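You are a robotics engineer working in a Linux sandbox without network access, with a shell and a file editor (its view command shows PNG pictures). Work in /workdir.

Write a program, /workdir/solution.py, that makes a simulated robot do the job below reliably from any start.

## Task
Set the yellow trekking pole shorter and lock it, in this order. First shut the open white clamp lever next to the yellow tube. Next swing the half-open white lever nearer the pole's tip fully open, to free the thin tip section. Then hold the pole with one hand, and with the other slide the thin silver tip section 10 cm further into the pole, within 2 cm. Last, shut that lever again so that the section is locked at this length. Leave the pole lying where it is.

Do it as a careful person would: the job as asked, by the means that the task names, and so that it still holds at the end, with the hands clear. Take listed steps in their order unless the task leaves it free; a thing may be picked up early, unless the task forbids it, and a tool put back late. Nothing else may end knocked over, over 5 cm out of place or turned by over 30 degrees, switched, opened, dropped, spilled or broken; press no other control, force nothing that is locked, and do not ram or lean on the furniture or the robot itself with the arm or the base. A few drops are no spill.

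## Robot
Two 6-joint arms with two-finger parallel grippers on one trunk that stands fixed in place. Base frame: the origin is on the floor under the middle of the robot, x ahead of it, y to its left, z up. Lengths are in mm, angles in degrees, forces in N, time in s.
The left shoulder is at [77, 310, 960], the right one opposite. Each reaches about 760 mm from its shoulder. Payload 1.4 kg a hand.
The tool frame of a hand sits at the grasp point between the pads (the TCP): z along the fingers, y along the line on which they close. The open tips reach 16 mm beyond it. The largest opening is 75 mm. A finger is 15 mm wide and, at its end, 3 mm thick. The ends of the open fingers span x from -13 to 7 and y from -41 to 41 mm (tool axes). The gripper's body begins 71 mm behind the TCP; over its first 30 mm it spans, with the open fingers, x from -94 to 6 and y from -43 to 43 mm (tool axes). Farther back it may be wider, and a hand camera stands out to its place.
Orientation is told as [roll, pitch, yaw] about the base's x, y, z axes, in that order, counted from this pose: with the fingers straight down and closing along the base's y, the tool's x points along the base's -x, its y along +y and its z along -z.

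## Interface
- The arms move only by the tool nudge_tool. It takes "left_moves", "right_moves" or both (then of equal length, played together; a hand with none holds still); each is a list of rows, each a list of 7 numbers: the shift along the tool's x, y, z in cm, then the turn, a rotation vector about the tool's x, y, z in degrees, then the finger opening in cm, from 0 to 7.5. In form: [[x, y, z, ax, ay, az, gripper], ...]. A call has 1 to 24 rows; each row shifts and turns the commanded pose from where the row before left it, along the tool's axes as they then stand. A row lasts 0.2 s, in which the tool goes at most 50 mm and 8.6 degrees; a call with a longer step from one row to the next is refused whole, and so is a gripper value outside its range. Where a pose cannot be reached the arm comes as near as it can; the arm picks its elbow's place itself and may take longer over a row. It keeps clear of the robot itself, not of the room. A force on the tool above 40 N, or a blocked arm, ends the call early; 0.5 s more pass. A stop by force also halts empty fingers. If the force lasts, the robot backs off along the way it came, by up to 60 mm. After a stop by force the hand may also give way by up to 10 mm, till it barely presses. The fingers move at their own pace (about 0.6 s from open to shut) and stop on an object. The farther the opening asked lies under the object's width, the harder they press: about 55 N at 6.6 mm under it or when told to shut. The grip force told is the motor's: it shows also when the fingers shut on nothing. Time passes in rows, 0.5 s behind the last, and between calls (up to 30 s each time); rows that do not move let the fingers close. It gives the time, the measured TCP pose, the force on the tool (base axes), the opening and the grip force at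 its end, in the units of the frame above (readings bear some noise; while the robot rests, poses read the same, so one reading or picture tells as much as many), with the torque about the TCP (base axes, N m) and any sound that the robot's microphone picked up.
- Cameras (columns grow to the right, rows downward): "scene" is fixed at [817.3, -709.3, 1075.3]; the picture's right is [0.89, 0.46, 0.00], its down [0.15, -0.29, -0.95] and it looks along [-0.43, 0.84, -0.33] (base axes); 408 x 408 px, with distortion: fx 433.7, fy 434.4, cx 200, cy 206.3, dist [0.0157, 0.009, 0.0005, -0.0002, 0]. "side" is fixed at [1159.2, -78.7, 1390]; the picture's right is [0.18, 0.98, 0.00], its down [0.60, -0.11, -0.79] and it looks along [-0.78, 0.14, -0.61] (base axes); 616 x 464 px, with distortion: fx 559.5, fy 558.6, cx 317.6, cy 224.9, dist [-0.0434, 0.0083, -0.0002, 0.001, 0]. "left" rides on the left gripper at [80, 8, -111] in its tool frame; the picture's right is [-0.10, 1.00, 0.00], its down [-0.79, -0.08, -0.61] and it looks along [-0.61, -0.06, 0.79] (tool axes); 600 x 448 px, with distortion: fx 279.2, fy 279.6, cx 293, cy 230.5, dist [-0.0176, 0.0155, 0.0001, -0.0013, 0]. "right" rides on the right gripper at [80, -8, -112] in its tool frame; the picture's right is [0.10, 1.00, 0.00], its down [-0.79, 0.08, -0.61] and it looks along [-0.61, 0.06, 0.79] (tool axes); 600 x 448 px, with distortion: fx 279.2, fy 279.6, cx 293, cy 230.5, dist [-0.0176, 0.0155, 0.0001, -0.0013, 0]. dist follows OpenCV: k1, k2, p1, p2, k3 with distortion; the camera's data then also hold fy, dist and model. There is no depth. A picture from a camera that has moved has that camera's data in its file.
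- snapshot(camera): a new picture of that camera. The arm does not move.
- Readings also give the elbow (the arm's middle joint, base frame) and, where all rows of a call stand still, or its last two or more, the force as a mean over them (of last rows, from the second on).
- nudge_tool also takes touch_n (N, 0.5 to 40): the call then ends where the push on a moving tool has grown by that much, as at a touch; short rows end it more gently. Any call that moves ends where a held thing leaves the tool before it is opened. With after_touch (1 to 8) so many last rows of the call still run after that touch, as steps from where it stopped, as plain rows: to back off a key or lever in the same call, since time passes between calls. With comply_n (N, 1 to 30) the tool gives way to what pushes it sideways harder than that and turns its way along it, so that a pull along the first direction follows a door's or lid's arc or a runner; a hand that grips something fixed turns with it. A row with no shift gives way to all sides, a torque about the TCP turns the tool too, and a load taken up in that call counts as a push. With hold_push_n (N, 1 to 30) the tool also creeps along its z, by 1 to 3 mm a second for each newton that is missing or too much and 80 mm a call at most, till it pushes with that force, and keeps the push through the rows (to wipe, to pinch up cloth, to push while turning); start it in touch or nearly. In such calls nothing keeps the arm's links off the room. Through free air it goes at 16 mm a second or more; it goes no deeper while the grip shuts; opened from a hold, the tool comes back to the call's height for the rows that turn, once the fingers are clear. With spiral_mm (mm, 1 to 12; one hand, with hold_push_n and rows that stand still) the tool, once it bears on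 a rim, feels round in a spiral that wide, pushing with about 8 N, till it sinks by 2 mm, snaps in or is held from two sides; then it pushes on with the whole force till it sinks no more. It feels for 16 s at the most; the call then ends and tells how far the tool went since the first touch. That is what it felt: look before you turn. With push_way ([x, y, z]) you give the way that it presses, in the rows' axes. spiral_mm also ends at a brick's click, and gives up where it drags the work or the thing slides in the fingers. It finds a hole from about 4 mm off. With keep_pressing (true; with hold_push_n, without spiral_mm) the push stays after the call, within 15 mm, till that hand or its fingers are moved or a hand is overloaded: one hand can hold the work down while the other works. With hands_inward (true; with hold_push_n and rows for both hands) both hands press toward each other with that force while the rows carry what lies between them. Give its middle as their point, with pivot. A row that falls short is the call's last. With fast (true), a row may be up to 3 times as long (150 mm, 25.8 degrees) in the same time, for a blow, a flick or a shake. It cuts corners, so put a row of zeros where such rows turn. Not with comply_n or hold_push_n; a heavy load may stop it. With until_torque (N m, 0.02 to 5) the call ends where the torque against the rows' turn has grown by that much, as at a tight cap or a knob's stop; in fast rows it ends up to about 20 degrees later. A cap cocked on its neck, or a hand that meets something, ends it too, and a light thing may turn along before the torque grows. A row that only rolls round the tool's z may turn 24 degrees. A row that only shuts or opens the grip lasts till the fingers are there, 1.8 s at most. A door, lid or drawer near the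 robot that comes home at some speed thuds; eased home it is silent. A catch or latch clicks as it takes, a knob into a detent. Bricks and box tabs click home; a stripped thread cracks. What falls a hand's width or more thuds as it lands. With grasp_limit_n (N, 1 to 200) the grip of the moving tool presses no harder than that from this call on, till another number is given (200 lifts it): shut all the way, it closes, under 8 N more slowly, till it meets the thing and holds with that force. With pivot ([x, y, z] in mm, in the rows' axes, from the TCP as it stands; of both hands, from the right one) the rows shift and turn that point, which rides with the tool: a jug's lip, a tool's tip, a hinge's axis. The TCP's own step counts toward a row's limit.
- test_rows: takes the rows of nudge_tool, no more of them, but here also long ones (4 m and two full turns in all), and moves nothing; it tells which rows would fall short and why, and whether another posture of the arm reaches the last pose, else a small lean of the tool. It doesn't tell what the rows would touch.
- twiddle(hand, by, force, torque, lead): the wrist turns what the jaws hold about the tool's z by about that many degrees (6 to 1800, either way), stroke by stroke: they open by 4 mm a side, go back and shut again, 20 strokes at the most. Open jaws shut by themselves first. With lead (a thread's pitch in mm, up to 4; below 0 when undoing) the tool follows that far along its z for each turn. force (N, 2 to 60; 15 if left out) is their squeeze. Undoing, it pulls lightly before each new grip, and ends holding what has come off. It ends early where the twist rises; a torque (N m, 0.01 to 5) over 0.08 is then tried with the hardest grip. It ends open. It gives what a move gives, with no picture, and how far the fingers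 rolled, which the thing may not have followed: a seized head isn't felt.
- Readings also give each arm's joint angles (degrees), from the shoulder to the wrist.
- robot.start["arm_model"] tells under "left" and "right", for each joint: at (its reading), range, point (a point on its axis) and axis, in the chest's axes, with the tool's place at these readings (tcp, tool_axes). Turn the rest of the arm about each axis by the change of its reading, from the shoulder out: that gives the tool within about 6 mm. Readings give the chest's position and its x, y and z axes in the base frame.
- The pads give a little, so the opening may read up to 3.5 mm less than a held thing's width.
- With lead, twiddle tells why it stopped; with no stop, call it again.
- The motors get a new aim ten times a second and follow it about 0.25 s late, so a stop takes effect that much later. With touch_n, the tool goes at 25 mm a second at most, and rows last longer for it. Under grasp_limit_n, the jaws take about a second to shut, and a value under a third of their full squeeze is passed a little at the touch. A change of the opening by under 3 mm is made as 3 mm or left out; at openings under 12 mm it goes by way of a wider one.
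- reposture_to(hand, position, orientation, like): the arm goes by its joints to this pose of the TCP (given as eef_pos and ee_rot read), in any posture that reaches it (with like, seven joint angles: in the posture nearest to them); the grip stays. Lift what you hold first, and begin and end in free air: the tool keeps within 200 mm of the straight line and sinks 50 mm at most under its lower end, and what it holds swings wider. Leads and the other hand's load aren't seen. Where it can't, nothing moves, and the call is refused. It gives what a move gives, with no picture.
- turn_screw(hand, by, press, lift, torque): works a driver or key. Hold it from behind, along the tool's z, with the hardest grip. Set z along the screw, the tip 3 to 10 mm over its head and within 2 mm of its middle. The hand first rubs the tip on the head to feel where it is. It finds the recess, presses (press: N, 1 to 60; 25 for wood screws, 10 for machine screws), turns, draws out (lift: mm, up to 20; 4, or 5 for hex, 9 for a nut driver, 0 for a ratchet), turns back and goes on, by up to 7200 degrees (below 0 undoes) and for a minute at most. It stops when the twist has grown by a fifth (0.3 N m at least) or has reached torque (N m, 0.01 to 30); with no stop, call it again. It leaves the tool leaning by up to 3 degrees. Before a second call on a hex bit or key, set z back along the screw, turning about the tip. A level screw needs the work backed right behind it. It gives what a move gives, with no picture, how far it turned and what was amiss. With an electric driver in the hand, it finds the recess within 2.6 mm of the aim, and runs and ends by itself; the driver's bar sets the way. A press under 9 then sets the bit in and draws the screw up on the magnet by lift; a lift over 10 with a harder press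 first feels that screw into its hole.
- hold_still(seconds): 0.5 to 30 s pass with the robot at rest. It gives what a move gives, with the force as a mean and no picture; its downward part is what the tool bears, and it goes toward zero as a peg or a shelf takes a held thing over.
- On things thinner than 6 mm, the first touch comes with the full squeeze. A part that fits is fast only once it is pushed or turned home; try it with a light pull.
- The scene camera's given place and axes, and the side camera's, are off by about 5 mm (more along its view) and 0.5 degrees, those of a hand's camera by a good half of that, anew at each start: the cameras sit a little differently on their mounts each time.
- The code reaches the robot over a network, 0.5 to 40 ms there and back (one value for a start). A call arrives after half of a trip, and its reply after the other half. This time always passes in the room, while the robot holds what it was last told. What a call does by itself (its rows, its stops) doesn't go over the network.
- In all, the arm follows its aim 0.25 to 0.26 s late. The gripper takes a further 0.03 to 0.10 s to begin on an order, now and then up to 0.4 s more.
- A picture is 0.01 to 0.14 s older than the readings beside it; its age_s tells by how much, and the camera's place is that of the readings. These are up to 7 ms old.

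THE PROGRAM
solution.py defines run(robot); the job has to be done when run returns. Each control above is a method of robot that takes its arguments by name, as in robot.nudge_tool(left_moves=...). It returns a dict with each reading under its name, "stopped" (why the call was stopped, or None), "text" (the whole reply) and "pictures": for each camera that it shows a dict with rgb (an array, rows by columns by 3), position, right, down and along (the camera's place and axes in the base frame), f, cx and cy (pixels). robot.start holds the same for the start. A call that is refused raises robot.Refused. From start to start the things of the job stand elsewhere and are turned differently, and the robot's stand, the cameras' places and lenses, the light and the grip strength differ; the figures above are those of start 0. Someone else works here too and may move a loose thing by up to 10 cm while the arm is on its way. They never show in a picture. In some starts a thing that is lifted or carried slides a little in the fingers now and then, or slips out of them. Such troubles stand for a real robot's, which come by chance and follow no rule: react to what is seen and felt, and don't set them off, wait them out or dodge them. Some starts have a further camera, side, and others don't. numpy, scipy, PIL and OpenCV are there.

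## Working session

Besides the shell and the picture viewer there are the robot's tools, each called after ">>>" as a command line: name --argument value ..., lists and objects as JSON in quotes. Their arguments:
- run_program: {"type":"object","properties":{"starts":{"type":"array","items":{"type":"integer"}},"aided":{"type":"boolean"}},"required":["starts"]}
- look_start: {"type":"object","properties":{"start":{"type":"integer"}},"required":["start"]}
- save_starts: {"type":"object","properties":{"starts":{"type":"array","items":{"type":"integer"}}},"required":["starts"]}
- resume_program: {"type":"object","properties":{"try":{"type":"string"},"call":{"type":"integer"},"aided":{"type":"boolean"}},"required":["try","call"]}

Start 0 reads:
clock: 0.0
left_eef_pos: [346.9, 499.6, 935.0]
left_ee_rot: [0.9, -0.4, 0.1]
left_force: [0.6, 0.3, -0.4]
left_wrist_torque: [0.03, 0.01, 0.01]
left_finger_gap: 75.0
left_grip_force: 0.0
left_joint angles: [-30.8, 25.1, 0.0, 84.1, 70.1, 90.5, -30.7]
left_elbow: [173.0, 368.0, 1199.0]
right_eef_pos: [305.4, -131.5, 1007.0]
right_ee_rot: [0.7, 0.0, 0.2]
right_force: [-0.8, 0.8, 0.7]
right_wrist_torque: [-0.01, -0.01, -0.04]
right_finger_gap: 75.0
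right_grip_force: 0.1
right_joint angles: [29.9, 13.8, 0.0, 82.9, 83.0, 89.4, 29.7]
right_elbow: [131.8, -259.0, 1215.9]
chest position: [-0.0, -0.2, 960.1]
chest axes: [[1.0, 0.0004, 0.0], [-0.0004, 1.0, 0.0], [0.0, 0.0, 1.0]]
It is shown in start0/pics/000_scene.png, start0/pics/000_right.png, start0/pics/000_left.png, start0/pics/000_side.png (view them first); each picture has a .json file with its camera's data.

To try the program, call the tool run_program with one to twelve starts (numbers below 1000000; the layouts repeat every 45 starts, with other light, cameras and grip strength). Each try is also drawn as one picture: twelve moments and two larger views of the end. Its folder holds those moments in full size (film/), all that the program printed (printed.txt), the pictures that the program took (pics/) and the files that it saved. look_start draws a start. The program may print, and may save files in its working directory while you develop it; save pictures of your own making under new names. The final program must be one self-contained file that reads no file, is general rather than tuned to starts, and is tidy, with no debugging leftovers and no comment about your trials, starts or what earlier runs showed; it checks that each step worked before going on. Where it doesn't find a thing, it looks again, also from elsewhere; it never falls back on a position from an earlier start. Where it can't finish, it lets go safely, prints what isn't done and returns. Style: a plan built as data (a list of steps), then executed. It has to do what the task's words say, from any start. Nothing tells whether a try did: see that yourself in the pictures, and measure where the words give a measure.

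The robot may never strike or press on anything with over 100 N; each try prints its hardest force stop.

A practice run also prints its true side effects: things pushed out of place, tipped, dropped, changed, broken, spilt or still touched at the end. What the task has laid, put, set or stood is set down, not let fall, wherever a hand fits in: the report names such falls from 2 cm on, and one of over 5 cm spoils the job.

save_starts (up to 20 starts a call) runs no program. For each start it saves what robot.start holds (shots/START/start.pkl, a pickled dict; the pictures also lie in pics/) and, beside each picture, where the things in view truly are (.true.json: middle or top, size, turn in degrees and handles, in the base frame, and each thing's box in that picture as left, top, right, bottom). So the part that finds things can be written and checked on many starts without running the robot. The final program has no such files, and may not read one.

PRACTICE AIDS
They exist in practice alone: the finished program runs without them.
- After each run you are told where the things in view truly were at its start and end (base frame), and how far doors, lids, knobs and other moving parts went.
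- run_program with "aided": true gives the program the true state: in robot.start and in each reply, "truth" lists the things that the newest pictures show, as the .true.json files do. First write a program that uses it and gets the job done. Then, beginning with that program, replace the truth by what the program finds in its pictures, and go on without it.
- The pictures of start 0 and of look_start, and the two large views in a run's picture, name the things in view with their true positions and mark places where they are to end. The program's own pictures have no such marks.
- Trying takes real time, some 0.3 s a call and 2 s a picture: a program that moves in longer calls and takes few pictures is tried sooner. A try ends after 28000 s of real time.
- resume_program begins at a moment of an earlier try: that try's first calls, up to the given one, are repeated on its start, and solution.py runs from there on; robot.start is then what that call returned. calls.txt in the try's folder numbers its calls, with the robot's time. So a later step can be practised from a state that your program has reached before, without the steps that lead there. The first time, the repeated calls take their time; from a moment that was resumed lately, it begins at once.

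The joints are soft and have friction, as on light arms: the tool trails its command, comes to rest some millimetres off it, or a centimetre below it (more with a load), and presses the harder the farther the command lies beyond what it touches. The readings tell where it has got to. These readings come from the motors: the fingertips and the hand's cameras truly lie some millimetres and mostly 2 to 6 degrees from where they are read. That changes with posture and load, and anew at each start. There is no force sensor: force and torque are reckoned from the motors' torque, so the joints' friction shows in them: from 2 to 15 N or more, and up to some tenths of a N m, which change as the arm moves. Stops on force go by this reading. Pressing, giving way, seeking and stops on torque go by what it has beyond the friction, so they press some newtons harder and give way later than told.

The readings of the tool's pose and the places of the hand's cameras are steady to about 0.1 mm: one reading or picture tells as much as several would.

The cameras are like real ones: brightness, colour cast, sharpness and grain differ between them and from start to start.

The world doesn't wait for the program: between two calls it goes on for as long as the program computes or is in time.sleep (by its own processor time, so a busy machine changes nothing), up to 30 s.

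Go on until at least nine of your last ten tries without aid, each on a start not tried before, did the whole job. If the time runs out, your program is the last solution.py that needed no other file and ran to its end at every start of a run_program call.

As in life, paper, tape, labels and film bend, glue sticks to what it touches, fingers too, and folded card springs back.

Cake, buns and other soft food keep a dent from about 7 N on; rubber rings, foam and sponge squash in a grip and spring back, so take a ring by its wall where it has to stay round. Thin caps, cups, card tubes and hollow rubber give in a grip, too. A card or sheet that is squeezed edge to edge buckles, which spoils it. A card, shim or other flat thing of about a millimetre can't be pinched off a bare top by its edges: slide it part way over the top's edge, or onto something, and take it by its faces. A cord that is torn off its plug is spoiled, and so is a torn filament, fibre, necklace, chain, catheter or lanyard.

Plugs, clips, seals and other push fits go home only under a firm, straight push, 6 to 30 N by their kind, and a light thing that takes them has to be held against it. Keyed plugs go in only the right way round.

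```bash
cd /workdir; ls -laR . | head -50; cat start0/pics/*.json; nproc; python3 -V; pip list 2>/dev/null | head -50
```

```text
.:
total 16
drwxr-xr-x  4 agent agent 4096 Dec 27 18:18 .
drwxr-xr-x 22 root  root  4096 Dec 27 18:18 ..
drwxr-xr-x  2 agent agent 4096 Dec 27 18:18 pics
drwxr-xr-x  3 agent agent 4096 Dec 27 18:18 start0

./pics:
total 8
drwxr-xr-x 2 agent agent 4096 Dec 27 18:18 .
drwxr-xr-x 4 agent agent 4096 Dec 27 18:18 ..

./start0:
total 12
drwxr-xr-x 3 agent agent 4096 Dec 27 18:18 .
drwxr-xr-x 4 agent agent 4096 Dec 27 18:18 ..
drwxr-xr-x 2 agent agent 4096 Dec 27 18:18 pics

./start0/pics:
total 1420
drwxr-xr-x 2 agent agent   4096 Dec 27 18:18 .
drwxr-xr-x 3 agent agent   4096 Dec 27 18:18 ..
-rw-r--r-- 1 agent agent    275 Jan  1  1970 000_left.json
-rw-r--r-- 1 agent agent 420323 Jan  1  1970 000_left.png
-rw-r--r-- 1 agent agent    272 Jan  1  1970 000_right.json
-rw-r--r-- 1 agent agent 352271 Jan  1  1970 000_right.png
-rw-r--r-- 1 agent agent    271 Jan  1  1970 000_scene.json
-rw-r--r-- 1 agent agent 214458 Jan  1  1970 000_scene.png
-rw-r--r-- 1 agent agent    274 Jan  1  1970 000_side.json
-rw-r--r-- 1 agent agent 434106 Jan  1  1970 000_side.png
{"position": [265.1, 505.5, 1045.4], "right": [0.0971, 0.9951, 0.0156], "down": [0.7821, -0.086, 0.6171], "along": [0.6155, -0.0477, -0.7868], "f": 279.2, "cx": 293.0, "cy": 230.5, "fy": 279.6, "dist": [-0.0176, 0.0155, 0.0001, -0.0013, 0], "model": "radial", "age_s": 0.045}{"position": [225.8, -141.1, 1119.0], "right": [-0.0995, 0.995, 0.0115], "down": [0.7866, 0.0716, 0.6134], "along": [0.6095, 0.07, -0.7897], "f": 279.2, "cx": 293.0, "cy": 230.5, "fy": 279.6, "dist": [-0.0176, 0.0155, 0.0001, -0.0013, 0], "model": "radial", "age_s": 0.04}{"position": [817.3, -709.3, 1075.3], "right": [0.8885, 0.4588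, 0.0], "down": [0.1498, -0.29, -0.9452], "along": [-0.4337, 0.8399, -0.3264], "f": 433.7, "cx": 200.0, "cy": 206.3, "fy": 434.4, "dist": [0.0157, 0.009, 0.0005, -0.0002, 0], "model": "radial", "age_s": 0.087}{"position": [1159.2, -78.7, 1390.0], "right": [0.1765, 0.9843, 0.0], "down": [0.6015, -0.1078, -0.7916], "along": [-0.7792, 0.1397, -0.6111], "f": 559.5, "cx": 317.6, "cy": 224.9, "fy": 558.6, "dist": [-0.0434, 0.0083, -0.0002, 0.001, 0], "model": "radial", "age_s": 0.042}2
Python 3.13.15
```

View /workdir/start0/pics/000_scene.png

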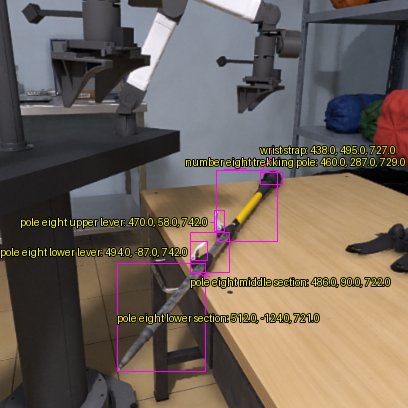

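View /workdir/start0/pics/000_right.png

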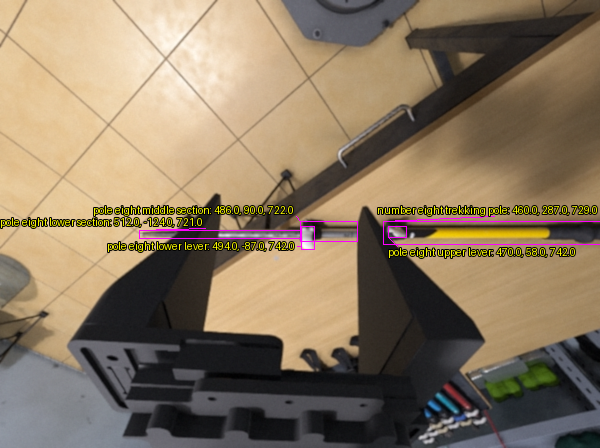

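View /workdir/start0/pics/000_left.png

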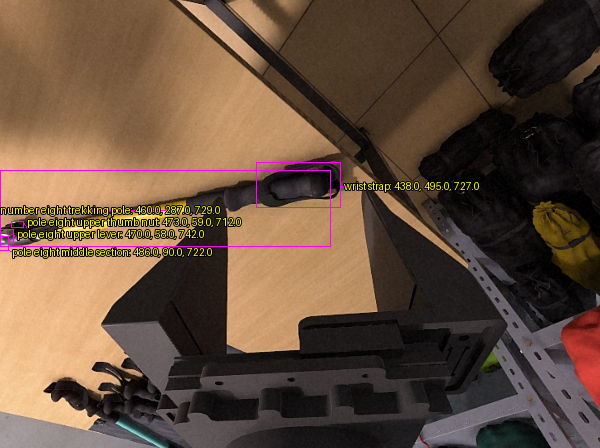

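View /workdir/start0/pics/000_side.png

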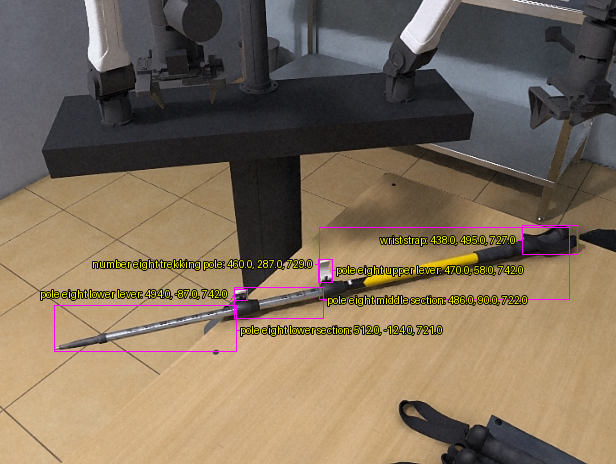

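>>> save_starts --starts '[0,1,2,3,4,5,6,7,8,9,10,11,12,13,14,15,16,17,18,19]'

```text
shots/0: start.pkl, pics/000_scene.true.json, pics/000_right.true.json, pics/000_left.true.json, pics/000_side.true.json
shots/1: start.pkl, pics/000_scene.true.json, pics/000_right.true.json, pics/000_left.true.json, pics/000_side.true.json
shots/2: start.pkl, pics/000_scene.true.json, pics/000_right.true.json, pics/000_left.true.json, pics/000_side.true.json
shots/3: start.pkl, pics/000_scene.true.json, pics/000_right.true.json, pics/000_left.true.json, pics/000_side.true.json
shots/4: start.pkl, pics/000_scene.true.json, pics/000_right.true.json, pics/000_left.true.json, pics/000_side.true.json
shots/5: start.pkl, pics/000_scene.true.json, pics/000_right.true.json, pics/000_left.true.json, pics/000_side.true.json
shots/6: start.pkl, pics/000_scene.true.json, pics/000_right.true.json, pics/000_left.true.json, pics/000_side.true.json
shots/7: start.pkl, pics/000_scene.true.json, pics/000_right.true.json, pics/000_left.true.json, pics/000_side.true.json
shots/8: start.pkl, pics/000_scene.true.json, pics/000_right.true.json, pics/000_left.true.json, pics/000_side.true.json
shots/9: start.pkl, pics/000_scene.true.json, pics/000_right.true.json, pics/000_left.true.json, pics/000_side.true.json
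shots/10: start.pkl, pics/000_scene.true.json, pics/000_right.true.json, pics/000_left.true.json, pics/000_side.true.json
shots/11: start.pkl, pics/000_scene.true.json, pics/000_right.true.json, pics/000_left.true.json, pics/000_side.true.json
shots/12: start.pkl, pics/000_scene.true.json, pics/000_right.true.json, pics/000_left.true.json, pics/000_side.true.json
shots/13: start.pkl, pics/000_scene.true.json, pics/000_right.true.json, pics/000_left.true.json, pics/000_side.true.json
shots/14: start.pkl, pics/000_scene.true.json, pics/000_right.true.json, pics/000_left.true.json, pics/000_side.true.json
shots/15: start.pkl, pics/000_scene.true.json, pics/000_right.true.json, pics/000_left.true.json, pics/000_side.true.json
shots/16: start.pkl, pics/000_scene.true.json, pics/000_right.true.json, pics/000_left.true.json, pics/000_side.true.json
shots/17: start.pkl, pics/000_scene.true.json, pics/000_right.true.json, pics/000_left.true.json, pics/000_side.true.json
shots/18: start.pkl, pics/000_scene.true.json, pics/000_right.true.json, pics/000_left.true.json, pics/000_side.true.json
shots/19: start.pkl, pics/000_scene.true.json, pics/000_right.true.json, pics/000_left.true.json, pics/000_side.true.json
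```

>>> look_start --start 1

```text
clock: 0.0
left_eef_pos: [357.2, 171.4, 909.7]
left_ee_rot: [0.1, -0.6, -0.1]
left_force: [-0.1, -0.3, -0.4]
left_wrist_torque: [0.0, 0.0, -0.02]
left_finger_gap: 75.0
left_grip_force: 0.1
left_joint angles: [20.8, 21.4, 0.0, 95.1, 62.9, 90.3, 20.7]
left_elbow: [168.8, 259.0, 1206.1]
right_eef_pos: [279.1, -431.0, 965.7]
right_ee_rot: [-0.3, 0.8, 0.2]
right_force: [-0.4, 0.9, -0.1]
right_wrist_torque: [-0.01, 0.01, -0.01]
right_finger_gap: 75.0
right_grip_force: 0.0
right_joint angles: [-26.1, 5.4, 0.0, 102.4, 72.8, 90.6, -26.4]
right_elbow: [99.8, -320.1, 1222.9]
chest position: [-0.1, 0.1, 960.0]
chest axes: [[1.0, 0.0, 0.0], [0.0, 1.0, 0.0], [0.0, 0.0, 1.0]]
pictures: runs/002_start1/pics/000_scene.png, runs/002_start1/pics/000_right.png, runs/002_start1/pics/000_left.png, runs/002_start1/pics/000_side.png
```

>>> save_starts --starts '[20,21,22,23,24,25,26,27,28,29]'

```text
shots/20: start.pkl, pics/000_scene.true.json, pics/000_right.true.json, pics/000_left.true.json, pics/000_side.true.json
shots/21: start.pkl, pics/000_scene.true.json, pics/000_right.true.json, pics/000_left.true.json, pics/000_side.true.json
shots/22: start.pkl, pics/000_scene.true.json, pics/000_right.true.json, pics/000_left.true.json, pics/000_side.true.json
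shots/23: start.pkl, pics/000_scene.true.json, pics/000_right.true.json, pics/000_left.true.json, pics/000_side.true.json
shots/24: start.pkl, pics/000_scene.true.json, pics/000_right.true.json, pics/000_left.true.json, pics/000_side.true.json
shots/25: start.pkl, pics/000_scene.true.json, pics/000_right.true.json, pics/000_left.true.json, pics/000_side.true.json
shots/26: start.pkl, pics/000_scene.true.json, pics/000_right.true.json, pics/000_left.true.json, pics/000_side.true.json
shots/27: start.pkl, pics/000_scene.true.json, pics/000_right.true.json, pics/000_left.true.json, pics/000_side.true.json
shots/28: start.pkl, pics/000_scene.true.json, pics/000_right.true.json, pics/000_left.true.json, pics/000_side.true.json
shots/29: start.pkl, pics/000_scene.true.json, pics/000_right.true.json, pics/000_left.true.json, pics/000_side.true.json
```

```bash
cd /workdir; ls shots/0 shots/0/pics; cat shots/0/pics/000_side.true.json; python3 -c "
import pickle
d=pickle.load(open('shots/0/start.pkl','rb'))
for k,v in d.items():
    if k=='pictures':
        for c,p in v.items(): print(c,{a:(b if a!='rgb' else b.shape) for a,b in p.items()})
    else: print(k,':',v)
"
```

```text
shots/0:
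pics
start.pkl

shots/0/pics:
000_left.json
000_left.png
000_left.true.json
000_right.json
000_right.png
000_right.true.json
000_scene.json
000_scene.png
000_scene.true.json
000_side.json
000_side.png
000_side.true.json
{"time_s": 0.0, "things": [{"name": "pole eight upper lever", "centre": [470.0, 58.0, 742.0], "handles": [[464.0, 57.0, 764.0]], "moves": "turns", "axis": [0.12, -0.99, 0.0], "pivot": [473.0, 59.0, 734.0], "now": 110.0, "shut_open": [0.0, 110.0], "box": [318, 259, 332, 282]}, {"name": "pole eight lower lever", "centre": [494.0, -87.0, 742.0], "handles": [[507.0, -86.0, 760.0]], "moves": "turns", "axis": [0.12, -0.99, 0.0], "pivot": [490.0, -87.0, 734.0], "now": 60.0, "shut_open": [0.0, 110.0], "box": [234, 289, 247, 300]}, {"name": "number eight trekking pole", "centre": [460.0, 287.0, 729.0], "size": [481.0, 39.0, 44.0], "yaw": -83.0, "tilt": 0, "foot_top_z": [706.0, 752.0], "box": [319, 227, 569, 299]}, {"name": "pole eight lower section", "centre": [512.0, -124.0, 721.0], "handles": [[536.0, -333.0, 720.0]], "moves": "slides", "axis": [0.12, -0.99, 0.0], "now": 200.0, "shut_open": [0.0, 330.0], "box": [54, 305, 236, 351]}, {"name": "wrist strap", "centre": [438.0, 495.0, 727.0], "corners": [[452.0, 538.0, 729.0], [415.0, 534.0, 727.0], [433.0, 446.0, 738.0], [456.0, 456.0, 737.0]], "top_z": 742.0, "box": [522, 225, 577, 254]}, {"name": "pole eight upper thumb nut", "centre": [473.0, 59.0, 712.0], "handles": [[473.0, 59.0, 712.0]], "moves": "turns", "axis": [0.0, 0.0, 1.0], "pivot": [473.0, 59.0, 722.0], "now": 360.0, "shut_open": [0.0, 540.0]}, {"name": "pole eight middle section", "centre": [486.0, 90.0, 722.0], "handles": [[505.0, -67.0, 721.0]], "moves": "slides", "axis": [0.12, -0.99, 0.0], "now": 100.0, "shut_open": [0.0, 340.0], "box": [234, 287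, 323, 318]}]}stopped : None
text : clock: 0.0
left_eef_pos: [346.9, 499.6, 935.0]
left_ee_rot: [0.9, -0.4, 0.1]
left_force: [0.6, 0.3, -0.4]
left_wrist_torque: [0.03, 0.01, 0.01]
left_finger_gap: 75.0
left_grip_force: 0.0
left_joint angles: [-30.8, 25.1, 0.0, 84.1, 70.1, 90.5, -30.7]
left_elbow: [173.0, 368.0, 1199.0]
right_eef_pos: [305.4, -131.5, 1007.0]
right_ee_rot: [0.7, 0.0, 0.2]
right_force: [-0.8, 0.8, 0.7]
right_wrist_torque: [-0.01, -0.01, -0.04]
right_finger_gap: 75.0
right_grip_force: 0.1
right_joint angles: [29.9, 13.8, 0.0, 82.9, 83.0, 89.4, 29.7]
right_elbow: [131.8, -259.0, 1215.9]
chest position: [-0.0, -0.2, 960.1]
chest axes: [[1.0, 0.0004, 0.0], [-0.0004, 1.0, 0.0], [0.0, 0.0, 1.0]]
clock : 0.0
left_eef_pos : [346.9, 499.6, 935.0]
left_ee_rot : [0.9, -0.4, 0.1]
left_force : [0.6, 0.3, -0.4]
left_wrist_torque : [0.03, 0.01, 0.01]
left_finger_gap : 75.0
left_grip_force : 0.0
left_joint angles : [-30.8, 25.1, 0.0, 84.1, 70.1, 90.5, -30.7]
left_elbow : [173.0, 368.0, 1199.0]
right_eef_pos : [305.4, -131.5, 1007.0]
right_ee_rot : [0.7, 0.0, 0.2]
right_force : [-0.8, 0.8, 0.7]
right_wrist_torque : [-0.01, -0.01, -0.04]
right_finger_gap : 75.0
right_grip_force : 0.1
right_joint angles : [29.9, 13.8, 0.0, 82.9, 83.0, 89.4, 29.7]
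right_elbow : [131.8, -259.0, 1215.9]
chest position : [-0.0, -0.2, 960.1]
chest axes : [[1.0, 0.0004, 0.0], [-0.0004, 1.0, 0.0], [0.0, 0.0, 1.0]]
scene {'position': array([ 817.3, -709.3, 1075.3]), 'right': array([0.8885, 0.4588, 0.    ]), 'down': array([ 0.1498, -0.29  , -0.9452]), 'along': array([-0.4337,  0.8399, -0.3264]), 'f': 433.7, 'cx': 200.0, 'cy': 206.3, 'fy': 434.4, 'dist': array([ 0.0157,  0.009 ,  0.0005, -0.0002,  0.    ]), 'model': 'radial', 'age_s': 0.087, 'rgb': (408, 408, 3)}
right {'position': array([ 225.8, -141.1, 1119. ]), 'right': array([-0.0995,  0.995 ,  0.0115]), 'down': array([0.7866, 0.0716, 0.6134]), 'along': array([ 0.6095,  0.07  , -0.7897]), 'f': 279.2, 'cx': 293.0, 'cy': 230.5, 'fy': 279.6, 'dist': array([-0.0176,  0.0155,  0.0001, -0.0013,  0.    ]), 'model': 'radial', 'age_s': 0.04, 'rgb': (448, 600, 3)}
left {'position': array([ 265.1,  505.5, 1045.4]), 'right': array([0.0971, 0.9951, 0.0156]), 'down': array([ 0.7821, -0.086 ,  0.6171]), 'along': array([ 0.6155, -0.0477, -0.7868]), 'f': 279.2, 'cx': 293.0, 'cy': 230.5, 'fy': 279.6, 'dist': array([-0.0176,  0.0155,  0.0001, -0.0013,  0.    ]), 'model': 'radial', 'age_s': 0.045, 'rgb': (448, 600, 3)}
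side {'position': array([1159.2,  -78.7, 1390. ]), 'right': array([0.1765, 0.9843, 0.    ]), 'down': array([ 0.6015, -0.1078, -0.7916]), 'along': array([-0.7792,  0.1397, -0.6111]), 'f': 559.5, 'cx': 317.6, 'cy': 224.9, 'fy': 558.6, 'dist': array([-0.0434,  0.0083, -0.0002,  0.001 ,  0.    ]), 'model': 'radial', 'age_s': 0.042, 'rgb': (464, 616, 3)}
arm_model : {'left': {'at': [-30.8, 25.05, 0.0, 84.05, 70.06, 90.54, -30.71], 'range': [[-148.0, 173.0], [-88.0, 118.0], [0.0, 0.0], [2.0, 175.0], [-88.0, 88.0], [2.0, 178.0], [-118.0, 118.0]], 'point': [[60.0, 300.0, -40.9], [77.2, 310.2, 0.0], [77.2, 310.2, 0.0], [173.2, 367.5, 239.2], [388.9, 496.1, 215.7], [423.8, 516.9, 142.2], [390.1, 497.2, 106.4]], 'axis': [[0.0, 0.0, -1.0], [-0.5121, 0.8589, 0.0], [0.0, 0.0, 0.0], [-0.5121, 0.8589, 0.0], [-0.5121, 0.8589, 0.0], [0.8589, 0.512, 0.0146], [-0.0077, -0.0156, 0.9999]], 'slides': [False, False, False, False, False, False, False], 'tcp': [347.1, 499.2, -24.9], 'tool_axes': [[-1.0, -0.0017, -0.0077], [-0.0018, 0.9999, 0.0156], [0.0077, 0.0156, -0.9999]]}, 'right': {'at': [29.93, 13.81, 0.0, 82.86, 82.97, 89.42, 29.73], 'range': [[-148.0, 173.0], [-88.0, 118.0], [0.0, 0.0], [2.0, 175.0], [-88.0, 88.0], [2.0, 178.0], [-118.0, 118.0]], 'point': [[60.0, -300.0, -40.9], [77.3, -290.0, 0.0], [77.3, -290.0, 0.0], [131.9, -258.6, 256.4], [348.9, -133.7, 287.5], [383.5, -113.8, 213.7], [349.3, -133.1, 178.2]], 'axis': [[0.0, 0.0, 1.0], [-0.4989, 0.8667, 0.0], [0.0, 0.0, 0.0], [-0.4989, 0.8667, 0.0], [-0.4989, 0.8667, 0.0], [-0.8667, -0.4989, -0.0063], [0.0004, 0.0119, -0.9999]], 'slides': [False, False, False, False, False, False, False], 'tcp': [305.4, -131.7, 47.2], 'tool_axes': [[-1.0, -0.0035, -0.0005], [-0.0035, 0.9999, 0.0119], [0.0004, 0.0119, -0.9999]]}}
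```

>>> save_starts --starts '[30,31,32,33,34,35,36,37,38,39,40,41,42,43,44]'

```text
shots/30: start.pkl, pics/000_scene.true.json, pics/000_right.true.json, pics/000_left.true.json, pics/000_side.true.json
shots/31: start.pkl, pics/000_scene.true.json, pics/000_right.true.json, pics/000_left.true.json, pics/000_side.true.json
shots/32: start.pkl, pics/000_scene.true.json, pics/000_right.true.json, pics/000_left.true.json, pics/000_side.true.json
shots/33: start.pkl, pics/000_scene.true.json, pics/000_right.true.json, pics/000_left.true.json, pics/000_side.true.json
shots/34: start.pkl, pics/000_scene.true.json, pics/000_right.true.json, pics/000_left.true.json, pics/000_side.true.json
shots/35: start.pkl, pics/000_scene.true.json, pics/000_right.true.json, pics/000_left.true.json, pics/000_side.true.json
shots/36: start.pkl, pics/000_scene.true.json, pics/000_right.true.json, pics/000_left.true.json, pics/000_side.true.json
shots/37: start.pkl, pics/000_scene.true.json, pics/000_right.true.json, pics/000_left.true.json, pics/000_side.true.json
shots/38: start.pkl, pics/000_scene.true.json, pics/000_right.true.json, pics/000_left.true.json, pics/000_side.true.json
shots/39: start.pkl, pics/000_scene.true.json, pics/000_right.true.json, pics/000_left.true.json, pics/000_side.true.json
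shots/40: start.pkl, pics/000_scene.true.json, pics/000_right.true.json, pics/000_left.true.json, pics/000_side.true.json
shots/41: start.pkl, pics/000_scene.true.json, pics/000_right.true.json, pics/000_left.true.json, pics/000_side.true.json
shots/42: start.pkl, pics/000_scene.true.json, pics/000_right.true.json, pics/000_left.true.json, pics/000_side.true.json
shots/43: start.pkl, pics/000_scene.true.json, pics/000_right.true.json, pics/000_left.true.json, pics/000_side.true.json
shots/44: start.pkl, pics/000_scene.true.json, pics/000_right.true.json, pics/000_left.true.json, pics/000_side.true.json
```

```bash
cd /workdir; cat > summ.py <<'E'
import json,glob,pickle,os,sys
import numpy as np
for s in sorted(int(x) for x in os.listdir('shots')):
    th={}
    for f in glob.glob(f'shots/{s}/pics/*.true.json'):
        for t in json.load(open(f))['things']:
            n=t['name']
            for k in ['upper lever','lower lever','trekking pole','lower section','middle section','upper thumb','lower thumb','strap']:
                if k in n: n=k
            th[n]=t
    d=pickle.load(open(f'shots/{s}/start.pkl','rb'))
    g=lambda n,k: th.get(n,{}).get(k)
    print(s,'side' in d['pictures'],'UP',g('upper lever','pivot'),g('upper lever','handles'),g('upper lever','now'),g('upper lever','axis'),'LO',g('lower lever','pivot'),g('lower lever','handles'),g('lower lever','now'),g('lower lever','axis'),'ls',g('lower section','now'),g('lower section','axis'),g('lower section','handles'),'ms',g('middle section','now'),g('trekking pole','size'),g('trekking pole','foot_top_z'),[n for n in th if n not in ['upper lever','lower lever','trekking pole','lower section','middle section','upper thumb','lower thumb','strap']])
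E
python3 summ.py
```

```text
0 True UP [473.0, 59.0, 734.0] [[464.0, 57.0, 764.0]] 110.0 [0.12, -0.99, 0.0] LO [490.0, -87.0, 734.0] [[507.0, -86.0, 760.0]] 60.0 [0.12, -0.99, 0.0] ls 200.0 [0.12, -0.99, 0.0] [[536.0, -333.0, 720.0]] ms 100.0 [481.0, 39.0, 44.0] [706.0, 752.0] []
1 True UP [667.0, -16.0, 734.0] [[676.0, -16.0, 764.0]] 110.0 [0.05, 1.0, 0.0] LO [674.0, 131.0, 734.0] [[657.0, 132.0, 760.0]] 60.0 [0.05, 1.0, 0.0] ls 200.0 [0.05, 1.0, 0.0] [[669.0, 380.0, 720.0]] ms 100.0 [481.0, 39.0, 44.0] [706.0, 752.0] []
2 True UP [516.0, -79.0, 734.0] [[525.0, -83.0, 764.0]] 110.0 [0.45, 0.89, 0.0] LO [582.0, 52.0, 734.0] [[567.0, 60.0, 760.0]] 60.0 [0.45, 0.89, 0.0] ls 200.0 [0.45, 0.89, 0.0] [[679.0, 282.0, 720.0]] ms 100.0 [481.0, 39.0, 44.0] [706.0, 752.0] ['tool drawer']
3 True UP [492.0, -138.0, 729.0] [[501.0, -137.0, 759.0]] 110.0 [-0.11, 0.99, -0.02] LO [476.0, 8.0, 726.0] [[459.0, 7.0, 753.0]] 60.0 [-0.11, 0.99, -0.02] ls 200.0 [-0.11, 0.99, -0.02] [[432.0, 253.0, 710.0]] ms 100.0 [481.0, 39.0, 44.0] [700.0, 752.0] ['tool drawer']
4 True UP [447.0, -39.0, 734.0] [[457.0, -39.0, 764.0]] 110.0 [0.09, 1.0, 0.0] LO [460.0, 107.0, 734.0] [[444.0, 109.0, 760.0]] 60.0 [0.09, 1.0, 0.0] ls 200.0 [0.09, 1.0, 0.0] [[465.0, 357.0, 720.0]] ms 100.0 [481.0, 39.0, 44.0] [706.0, 752.0] ['tool drawer']
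5 True UP [494.0, -61.0, 734.0] [[503.0, -59.0, 763.0]] 110.0 [-0.17, 0.98, -0.01] LO [469.0, 83.0, 733.0] [[452.0, 81.0, 759.0]] 60.0 [-0.17, 0.98, -0.01] ls 200.0 [-0.17, 0.98, -0.01] [[409.0, 325.0, 719.0]] ms 100.0 [481.0, 39.0, 44.0] [705.0, 752.0] ['tool drawer']
6 True UP [471.0, -135.0, 729.0] [[481.0, -133.0, 759.0]] 110.0 [-0.08, 1.0, -0.02] LO [460.0, 12.0, 726.0] [[443.0, 12.0, 753.0]] 60.0 [-0.08, 1.0, -0.02] ls 200.0 [-0.08, 1.0, -0.02] [[424.0, 259.0, 709.0]] ms 100.0 [481.0, 39.0, 44.0] [700.0, 752.0] ['tool drawer']
7 True UP [481.0, -63.0, 734.0] [[490.0, -65.0, 764.0]] 110.0 [0.19, 0.98, 0.0] LO [509.0, 81.0, 734.0] [[493.0, 85.0, 760.0]] 60.0 [0.19, 0.98, 0.0] ls 200.0 [0.19, 0.98, 0.0] [[540.0, 329.0, 720.0]] ms 100.0 [481.0, 39.0, 44.0] [706.0, 752.0] []
8 True UP [392.0, 310.0, 734.0] [[401.0, 310.0, 764.0]] 110.0 [0.05, 1.0, 0.0] LO [400.0, 457.0, 734.0] [[383.0, 458.0, 760.0]] 60.0 [0.05, 1.0, 0.0] ls 200.0 [0.05, 1.0, 0.0] [[397.0, 706.0, 720.0]] ms 100.0 [481.0, 39.0, 44.0] [706.0, 752.0] ['tool drawer']
9 True UP [496.0, -87.0, 734.0] [[505.0, -82.0, 764.0]] 110.0 [-0.39, 0.92, 0.0] LO [438.0, 48.0, 734.0] [[423.0, 42.0, 760.0]] 60.0 [-0.39, 0.92, 0.0] ls 200.0 [-0.39, 0.92, 0.0] [[325.0, 271.0, 720.0]] ms 100.0 [481.0, 39.0, 44.0] [706.0, 752.0] []
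10 True UP [376.0, 8.0, 734.0] [[367.0, 10.0, 764.0]] 110.0 [-0.23, -0.97, 0.0] LO [342.0, -135.0, 734.0] [[359.0, -139.0, 760.0]] 60.0 [-0.23, -0.97, 0.0] ls 200.0 [-0.23, -0.97, 0.0] [[301.0, -381.0, 720.0]] ms 100.0 [481.0, 39.0, 44.0] [706.0, 752.0] ['spares drawer']
11 True UP [470.0, -54.0, 734.0] [[461.0, -55.0, 764.0]] 110.0 [-0.01, -1.0, 0.0] LO [469.0, -201.0, 734.0] [[486.0, -202.0, 760.0]] 60.0 [-0.01, -1.0, 0.0] ls 200.0 [-0.01, -1.0, 0.0] [[484.0, -450.0, 720.0]] ms 100.0 [481.0, 39.0, 44.0] [706.0, 752.0] ['tool drawer', 'spares drawer']
12 True UP [530.0, -26.0, 734.0] [[521.0, -28.0, 764.0]] 110.0 [0.12, -0.99, 0.0] LO [548.0, -172.0, 734.0] [[564.0, -171.0, 760.0]] 60.0 [0.12, -0.99, 0.0] ls 200.0 [0.12, -0.99, 0.0] [[594.0, -417.0, 720.0]] ms 100.0 [481.0, 39.0, 44.0] [706.0, 752.0] ['spares drawer', 'tool drawer']
13 True UP [448.0, -44.0, 734.0] [[457.0, -46.0, 764.0]] 110.0 [0.33, 0.95, 0.0] LO [496.0, 95.0, 734.0] [[480.0, 101.0, 760.0]] 60.0 [0.33, 0.95, 0.0] ls 200.0 [0.33, 0.95, 0.0] [[561.0, 336.0, 720.0]] ms 100.0 [481.0, 39.0, 44.0] [706.0, 752.0] ['tool drawer']
14 True UP [365.0, 10.0, 734.0] [[356.0, 10.0, 764.0]] 110.0 [-0.13, -0.99, 0.0] LO [346.0, -136.0, 734.0] [[362.0, -139.0, 760.0]] 60.0 [-0.13, -0.99, 0.0] ls 200.0 [-0.13, -0.99, 0.0] [[329.0, -385.0, 720.0]] ms 100.0 [481.0, 39.0, 44.0] [706.0, 752.0] ['spares drawer', 'tool drawer']
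15 True UP [472.0, 104.0, 734.0] [[463.0, 107.0, 764.0]] 110.0 [-0.37, -0.93, 0.0] LO [417.0, -33.0, 734.0] [[433.0, -39.0, 760.0]] 60.0 [-0.37, -0.93, 0.0] ls 200.0 [-0.37, -0.93, 0.0] [[341.0, -270.0, 720.0]] ms 100.0 [481.0, 39.0, 44.0] [706.0, 752.0] ['tool drawer', 'spares drawer']
16 True UP [344.0, -298.0, 734.0] [[354.0, -297.0, 763.0]] 110.0 [-0.01, 1.0, -0.01] LO [342.0, -151.0, 733.0] [[326.0, -150.0, 759.0]] 60.0 [-0.01, 1.0, -0.01] ls 200.0 [-0.01, 1.0, -0.01] [[322.0, 98.0, 719.0]] ms 100.0 [481.0, 39.0, 44.0] [705.0, 752.0] ['tool drawer']
17 True UP [291.0, 352.0, 734.0] [[299.0, 356.0, 764.0]] 110.0 [-0.43, 0.9, -0.01] LO [228.0, 485.0, 733.0] [[212.0, 478.0, 759.0]] 60.0 [-0.43, 0.9, -0.01] ls 200.0 [-0.43, 0.9, -0.01] [[107.0, 702.0, 719.0]] ms 100.0 [481.0, 39.0, 44.0] [705.0, 752.0] ['tool drawer', 'spares drawer']
18 True UP [527.0, 142.0, 734.0] [[518.0, 143.0, 764.0]] 110.0 [-0.14, -0.99, 0.0] LO [506.0, -4.0, 734.0] [[523.0, -7.0, 760.0]] 60.0 [-0.14, -0.99, 0.0] ls 200.0 [-0.14, -0.99, 0.0] [[487.0, -252.0, 720.0]] ms 100.0 [481.0, 39.0, 44.0] [706.0, 752.0] ['tool drawer']
19 True UP [322.0, -90.0, 734.0] [[312.0, -91.0, 764.0]] 110.0 [0.09, -1.0, 0.0] LO [335.0, -236.0, 734.0] [[352.0, -235.0, 760.0]] 60.0 [0.09, -1.0, 0.0] ls 200.0 [0.09, -1.0, 0.0] [[374.0, -483.0, 720.0]] ms 100.0 [481.0, 39.0, 44.0] [706.0, 752.0] ['tool drawer', 'spares drawer']
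20 True UP [589.0, 65.0, 734.0] [[598.0, 68.0, 764.0]] 110.0 [-0.2, 0.98, 0.0] LO [560.0, 209.0, 734.0] [[543.0, 206.0, 760.0]] 60.0 [-0.2, 0.98, 0.0] ls 200.0 [-0.2, 0.98, 0.0] [[494.0, 450.0, 720.0]] ms 100.0 [481.0, 39.0, 44.0] [706.0, 752.0] []
21 True UP [375.0, -133.0, 734.0] [[366.0, -132.0, 764.0]] 110.0 [-0.16, -0.99, 0.0] LO [352.0, -278.0, 734.0] [[368.0, -282.0, 760.0]] 60.0 [-0.16, -0.99, 0.0] ls 200.0 [-0.16, -0.99, 0.0] [[329.0, -527.0, 720.0]] ms 100.0 [481.0, 39.0, 44.0] [706.0, 752.0] ['spares drawer']
22 True UP [428.0, -1.0, 734.0] [[437.0, -4.0, 764.0]] 110.0 [0.33, 0.94, 0.0] LO [477.0, 137.0, 734.0] [[461.0, 143.0, 760.0]] 60.0 [0.33, 0.94, 0.0] ls 200.0 [0.33, 0.94, 0.0] [[543.0, 378.0, 720.0]] ms None [474.0, 39.0, 44.0] [712.0, 759.0] []
23 True UP [497.0, -26.0, 734.0] [[507.0, -25.0, 764.0]] 110.0 [-0.05, 1.0, 0.0] LO [490.0, 121.0, 734.0] [[474.0, 120.0, 760.0]] 60.0 [-0.05, 1.0, 0.0] ls 200.0 [-0.05, 1.0, 0.0] [[462.0, 368.0, 720.0]] ms 100.0 [481.0, 39.0, 44.0] [706.0, 752.0] []
24 True UP [649.0, -28.0, 734.0] [[659.0, -30.0, 764.0]] 110.0 [0.22, 0.97, 0.0] LO [682.0, 115.0, 734.0] [[666.0, 120.0, 760.0]] 60.0 [0.22, 0.97, 0.0] ls 200.0 [0.22, 0.97, 0.0] [[722.0, 362.0, 720.0]] ms None [481.0, 39.0, 44.0] [706.0, 752.0] ['tool drawer']
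25 True UP [578.0, -18.0, 734.0] [[584.0, -11.0, 763.0]] 110.0 [-0.66, 0.75, -0.01] LO [481.0, 93.0, 733.0] [[468.0, 82.0, 759.0]] 60.0 [-0.66, 0.75, -0.01] ls 200.0 [-0.66, 0.75, -0.01] [[304.0, 268.0, 719.0]] ms 100.0 [481.0, 39.0, 44.0] [705.0, 752.0] []
26 True UP [212.0, 265.0, 734.0] [[203.0, 262.0, 764.0]] 110.0 [0.32, -0.95, 0.0] LO [260.0, 126.0, 734.0] [[276.0, 131.0, 760.0]] 60.0 [0.32, -0.95, 0.0] ls 200.0 [0.32, -0.95, 0.0] [[356.0, -104.0, 720.0]] ms 100.0 [481.0, 39.0, 44.0] [706.0, 752.0] ['spares drawer']
27 True UP [350.0, -343.0, 734.0] [[360.0, -343.0, 763.0]] 110.0 [0.07, 1.0, -0.01] LO [360.0, -197.0, 733.0] [[344.0, -195.0, 759.0]] 60.0 [0.07, 1.0, -0.01] ls 200.0 [0.07, 1.0, -0.01] [[361.0, 53.0, 719.0]] ms 100.0 [481.0, 39.0, 44.0] [705.0, 752.0] ['tool drawer']
28 True UP [417.0, 74.0, 734.0] [[408.0, 76.0, 764.0]] 110.0 [-0.31, -0.95, 0.0] LO [372.0, -66.0, 734.0] [[388.0, -71.0, 760.0]] 60.0 [-0.31, -0.95, 0.0] ls 200.0 [-0.31, -0.95, 0.0] [[311.0, -308.0, 720.0]] ms 100.0 [481.0, 39.0, 44.0] [706.0, 752.0] ['spares drawer']
29 True UP [507.0, 83.0, 734.0] [[498.0, 86.0, 763.0]] 110.0 [-0.38, -0.92, -0.01] LO [451.0, -53.0, 733.0] [[466.0, -60.0, 759.0]] 60.0 [-0.38, -0.92, -0.01] ls 200.0 [-0.38, -0.92, -0.01] [[371.0, -289.0, 719.0]] ms 100.0 [481.0, 39.0, 44.0] [705.0, 752.0] []
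30 True UP [484.0, -18.0, 734.0] [[475.0, -18.0, 764.0]] 110.0 [-0.05, -1.0, 0.0] LO [477.0, -165.0, 734.0] [[493.0, -166.0, 760.0]] 60.0 [-0.05, -1.0, 0.0] ls 200.0 [-0.05, -1.0, 0.0] [[480.0, -414.0, 720.0]] ms 100.0 [481.0, 39.0, 44.0] [706.0, 752.0] ['tool drawer', 'spares drawer']
31 True UP [451.0, 161.0, 734.0] [[442.0, 163.0, 764.0]] 110.0 [-0.29, -0.96, 0.0] LO [409.0, 21.0, 734.0] [[424.0, 15.0, 760.0]] 60.0 [-0.29, -0.96, 0.0] ls 200.0 [-0.29, -0.96, 0.0] [[352.0, -222.0, 720.0]] ms 100.0 [481.0, 39.0, 44.0] [706.0, 752.0] ['tool drawer', 'spares drawer']
32 True UP [584.0, -47.0, 734.0] [[594.0, -47.0, 764.0]] 110.0 [0.01, 1.0, 0.0] LO [586.0, 100.0, 734.0] [[569.0, 101.0, 760.0]] 60.0 [0.01, 1.0, 0.0] ls 200.0 [0.01, 1.0, 0.0] [[571.0, 349.0, 720.0]] ms 100.0 [481.0, 39.0, 44.0] [706.0, 751.0] []
33 True UP [487.0, 211.0, 734.0] [[495.0, 207.0, 764.0]] 110.0 [0.47, 0.88, 0.0] LO [556.0, 341.0, 734.0] [[542.0, 349.0, 760.0]] 60.0 [0.47, 0.88, 0.0] ls 200.0 [0.47, 0.88, 0.0] [[659.0, 568.0, 720.0]] ms 100.0 [481.0, 39.0, 44.0] [706.0, 752.0] ['tool drawer']
34 True UP [489.0, -44.0, 734.0] [[499.0, -42.0, 763.0]] 110.0 [-0.13, 0.99, -0.01] LO [470.0, 102.0, 733.0] [[453.0, 100.0, 759.0]] 60.0 [-0.13, 0.99, -0.01] ls 200.0 [-0.13, 0.99, -0.01] [[420.0, 346.0, 719.0]] ms 100.0 [481.0, 39.0, 44.0] [705.0, 752.0] []
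35 True UP [528.0, 10.0, 734.0] [[538.0, 10.0, 764.0]] 110.0 [0.03, 1.0, 0.0] LO [532.0, 157.0, 734.0] [[515.0, 157.0, 760.0]] 60.0 [0.03, 1.0, 0.0] ls 200.0 [0.03, 1.0, 0.0] [[522.0, 406.0, 720.0]] ms 100.0 [483.0, 39.0, 44.0] [710.0, 755.0] ['tool drawer']
36 True UP [580.0, -12.0, 734.0] [[590.0, -12.0, 764.0]] 110.0 [0.04, 1.0, 0.0] LO [587.0, 135.0, 734.0] [[570.0, 136.0, 760.0]] 60.0 [0.04, 1.0, 0.0] ls 200.0 [0.04, 1.0, 0.0] [[581.0, 385.0, 720.0]] ms 100.0 [481.0, 39.0, 44.0] [706.0, 751.0] []
37 True UP [446.0, 97.0, 734.0] [[437.0, 99.0, 764.0]] 110.0 [-0.31, -0.95, 0.0] LO [400.0, -43.0, 734.0] [[415.0, -49.0, 760.0]] 60.0 [-0.31, -0.95, 0.0] ls 200.0 [-0.31, -0.95, 0.0] [[338.0, -285.0, 720.0]] ms 100.0 [481.0, 39.0, 44.0] [706.0, 752.0] []
38 True UP [458.0, 79.0, 734.0] [[448.0, 79.0, 763.0]] 110.0 [-0.12, -0.99, -0.01] LO [440.0, -67.0, 733.0] [[457.0, -70.0, 759.0]] 60.0 [-0.12, -0.99, -0.01] ls 200.0 [-0.12, -0.99, -0.01] [[427.0, -316.0, 719.0]] ms 100.0 [481.0, 39.0, 44.0] [705.0, 752.0] []
39 True UP [541.0, -29.0, 734.0] [[550.0, -30.0, 763.0]] 110.0 [0.07, 1.0, -0.01] LO [551.0, 117.0, 733.0] [[534.0, 119.0, 759.0]] 60.0 [0.07, 1.0, -0.01] ls 200.0 [0.07, 1.0, -0.01] [[552.0, 367.0, 719.0]] ms 100.0 [481.0, 39.0, 44.0] [705.0, 752.0] []
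40 True UP [489.0, 98.0, 733.0] [[479.0, 96.0, 763.0]] 110.0 [0.13, -0.99, -0.01] LO [507.0, -48.0, 733.0] [[524.0, -46.0, 759.0]] 60.0 [0.13, -0.99, -0.01] ls 200.0 [0.13, -0.99, -0.01] [[556.0, -292.0, 719.0]] ms 100.0 [481.0, 39.0, 44.0] [705.0, 752.0] []
41 True UP [341.0, 107.0, 734.0] [[332.0, 105.0, 764.0]] 110.0 [0.17, -0.99, 0.0] LO [366.0, -38.0, 734.0] [[382.0, -35.0, 760.0]] 60.0 [0.17, -0.99, 0.0] ls 200.0 [0.17, -0.99, 0.0] [[424.0, -280.0, 720.0]] ms 100.0 [481.0, 39.0, 44.0] [706.0, 752.0] ['spares drawer', 'tool drawer']
42 True UP [463.0, 283.0, 734.0] [[473.0, 282.0, 764.0]] 110.0 [0.12, 0.99, 0.0] LO [481.0, 429.0, 734.0] [[464.0, 431.0, 760.0]] 60.0 [0.12, 0.99, 0.0] ls 200.0 [0.12, 0.99, 0.0] [[494.0, 678.0, 720.0]] ms 100.0 [481.0, 39.0, 44.0] [706.0, 752.0] ['tool drawer', 'spares drawer']
43 True UP [500.0, 30.0, 728.0] [[490.0, 32.0, 758.0]] 110.0 [-0.29, -0.96, -0.02] LO [457.0, -110.0, 726.0] [[472.0, -116.0, 752.0]] 60.0 [-0.29, -0.96, -0.02] ls 200.0 [-0.29, -0.96, -0.02] [[401.0, -353.0, 709.0]] ms None [481.0, 39.0, 44.0] [700.0, 753.0] []
44 True UP [551.0, -106.0, 734.0] [[560.0, -109.0, 764.0]] 110.0 [0.41, 0.91, 0.0] LO [611.0, 29.0, 734.0] [[596.0, 36.0, 760.0]] 60.0 [0.41, 0.91, 0.0] ls 200.0 [0.41, 0.91, 0.0] [[698.0, 263.0, 720.0]] ms 100.0 [481.0, 39.0, 44.0] [706.0, 752.0] ['tool drawer']
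```

```bash
cd /workdir; mkdir -p v; cat > mont.py <<'E'
import sys,cv2,numpy as np,pickle
def mont(ims,cols,w=None):
    h=max(i.shape[0] for i in ims); w=max(i.shape[1] for i in ims)
    rows=(len(ims)+cols-1)//cols
    M=np.zeros((rows*h,cols*w,3),np.uint8)
    for k,i in enumerate(ims):
        M[k//cols*h:k//cols*h+i.shape[0],k%cols*w:k%cols*w+i.shape[1]]=i
    return M
if __name__=='__main__':
    cam=sys.argv[1]; a,b=int(sys.argv[2]),int(sys.argv[3])
    ims=[]
    for s in range(a,b):
        d=pickle.load(open(f'shots/{s}/start.pkl','rb'))
        if cam not in d['pictures']: continue
        im=d['pictures'][cam]['rgb'][:,:,::-1].copy()
        cv2.putText(im,str(s),(5,20),0,0.7,(0,255,0),2)
        ims.append(im)
    cv2.imwrite(sys.argv[4],mont(ims,int(sys.argv[5])))
E
python3 mont.py scene 0 15 v/a.png 5; python3 mont.py side 0 9 v/b.png 3; python3 mont.py scene 15 30 v/c.png 5;python3 mont.py scene 30 45 v/d.png 5
```

```text
(no output)
```

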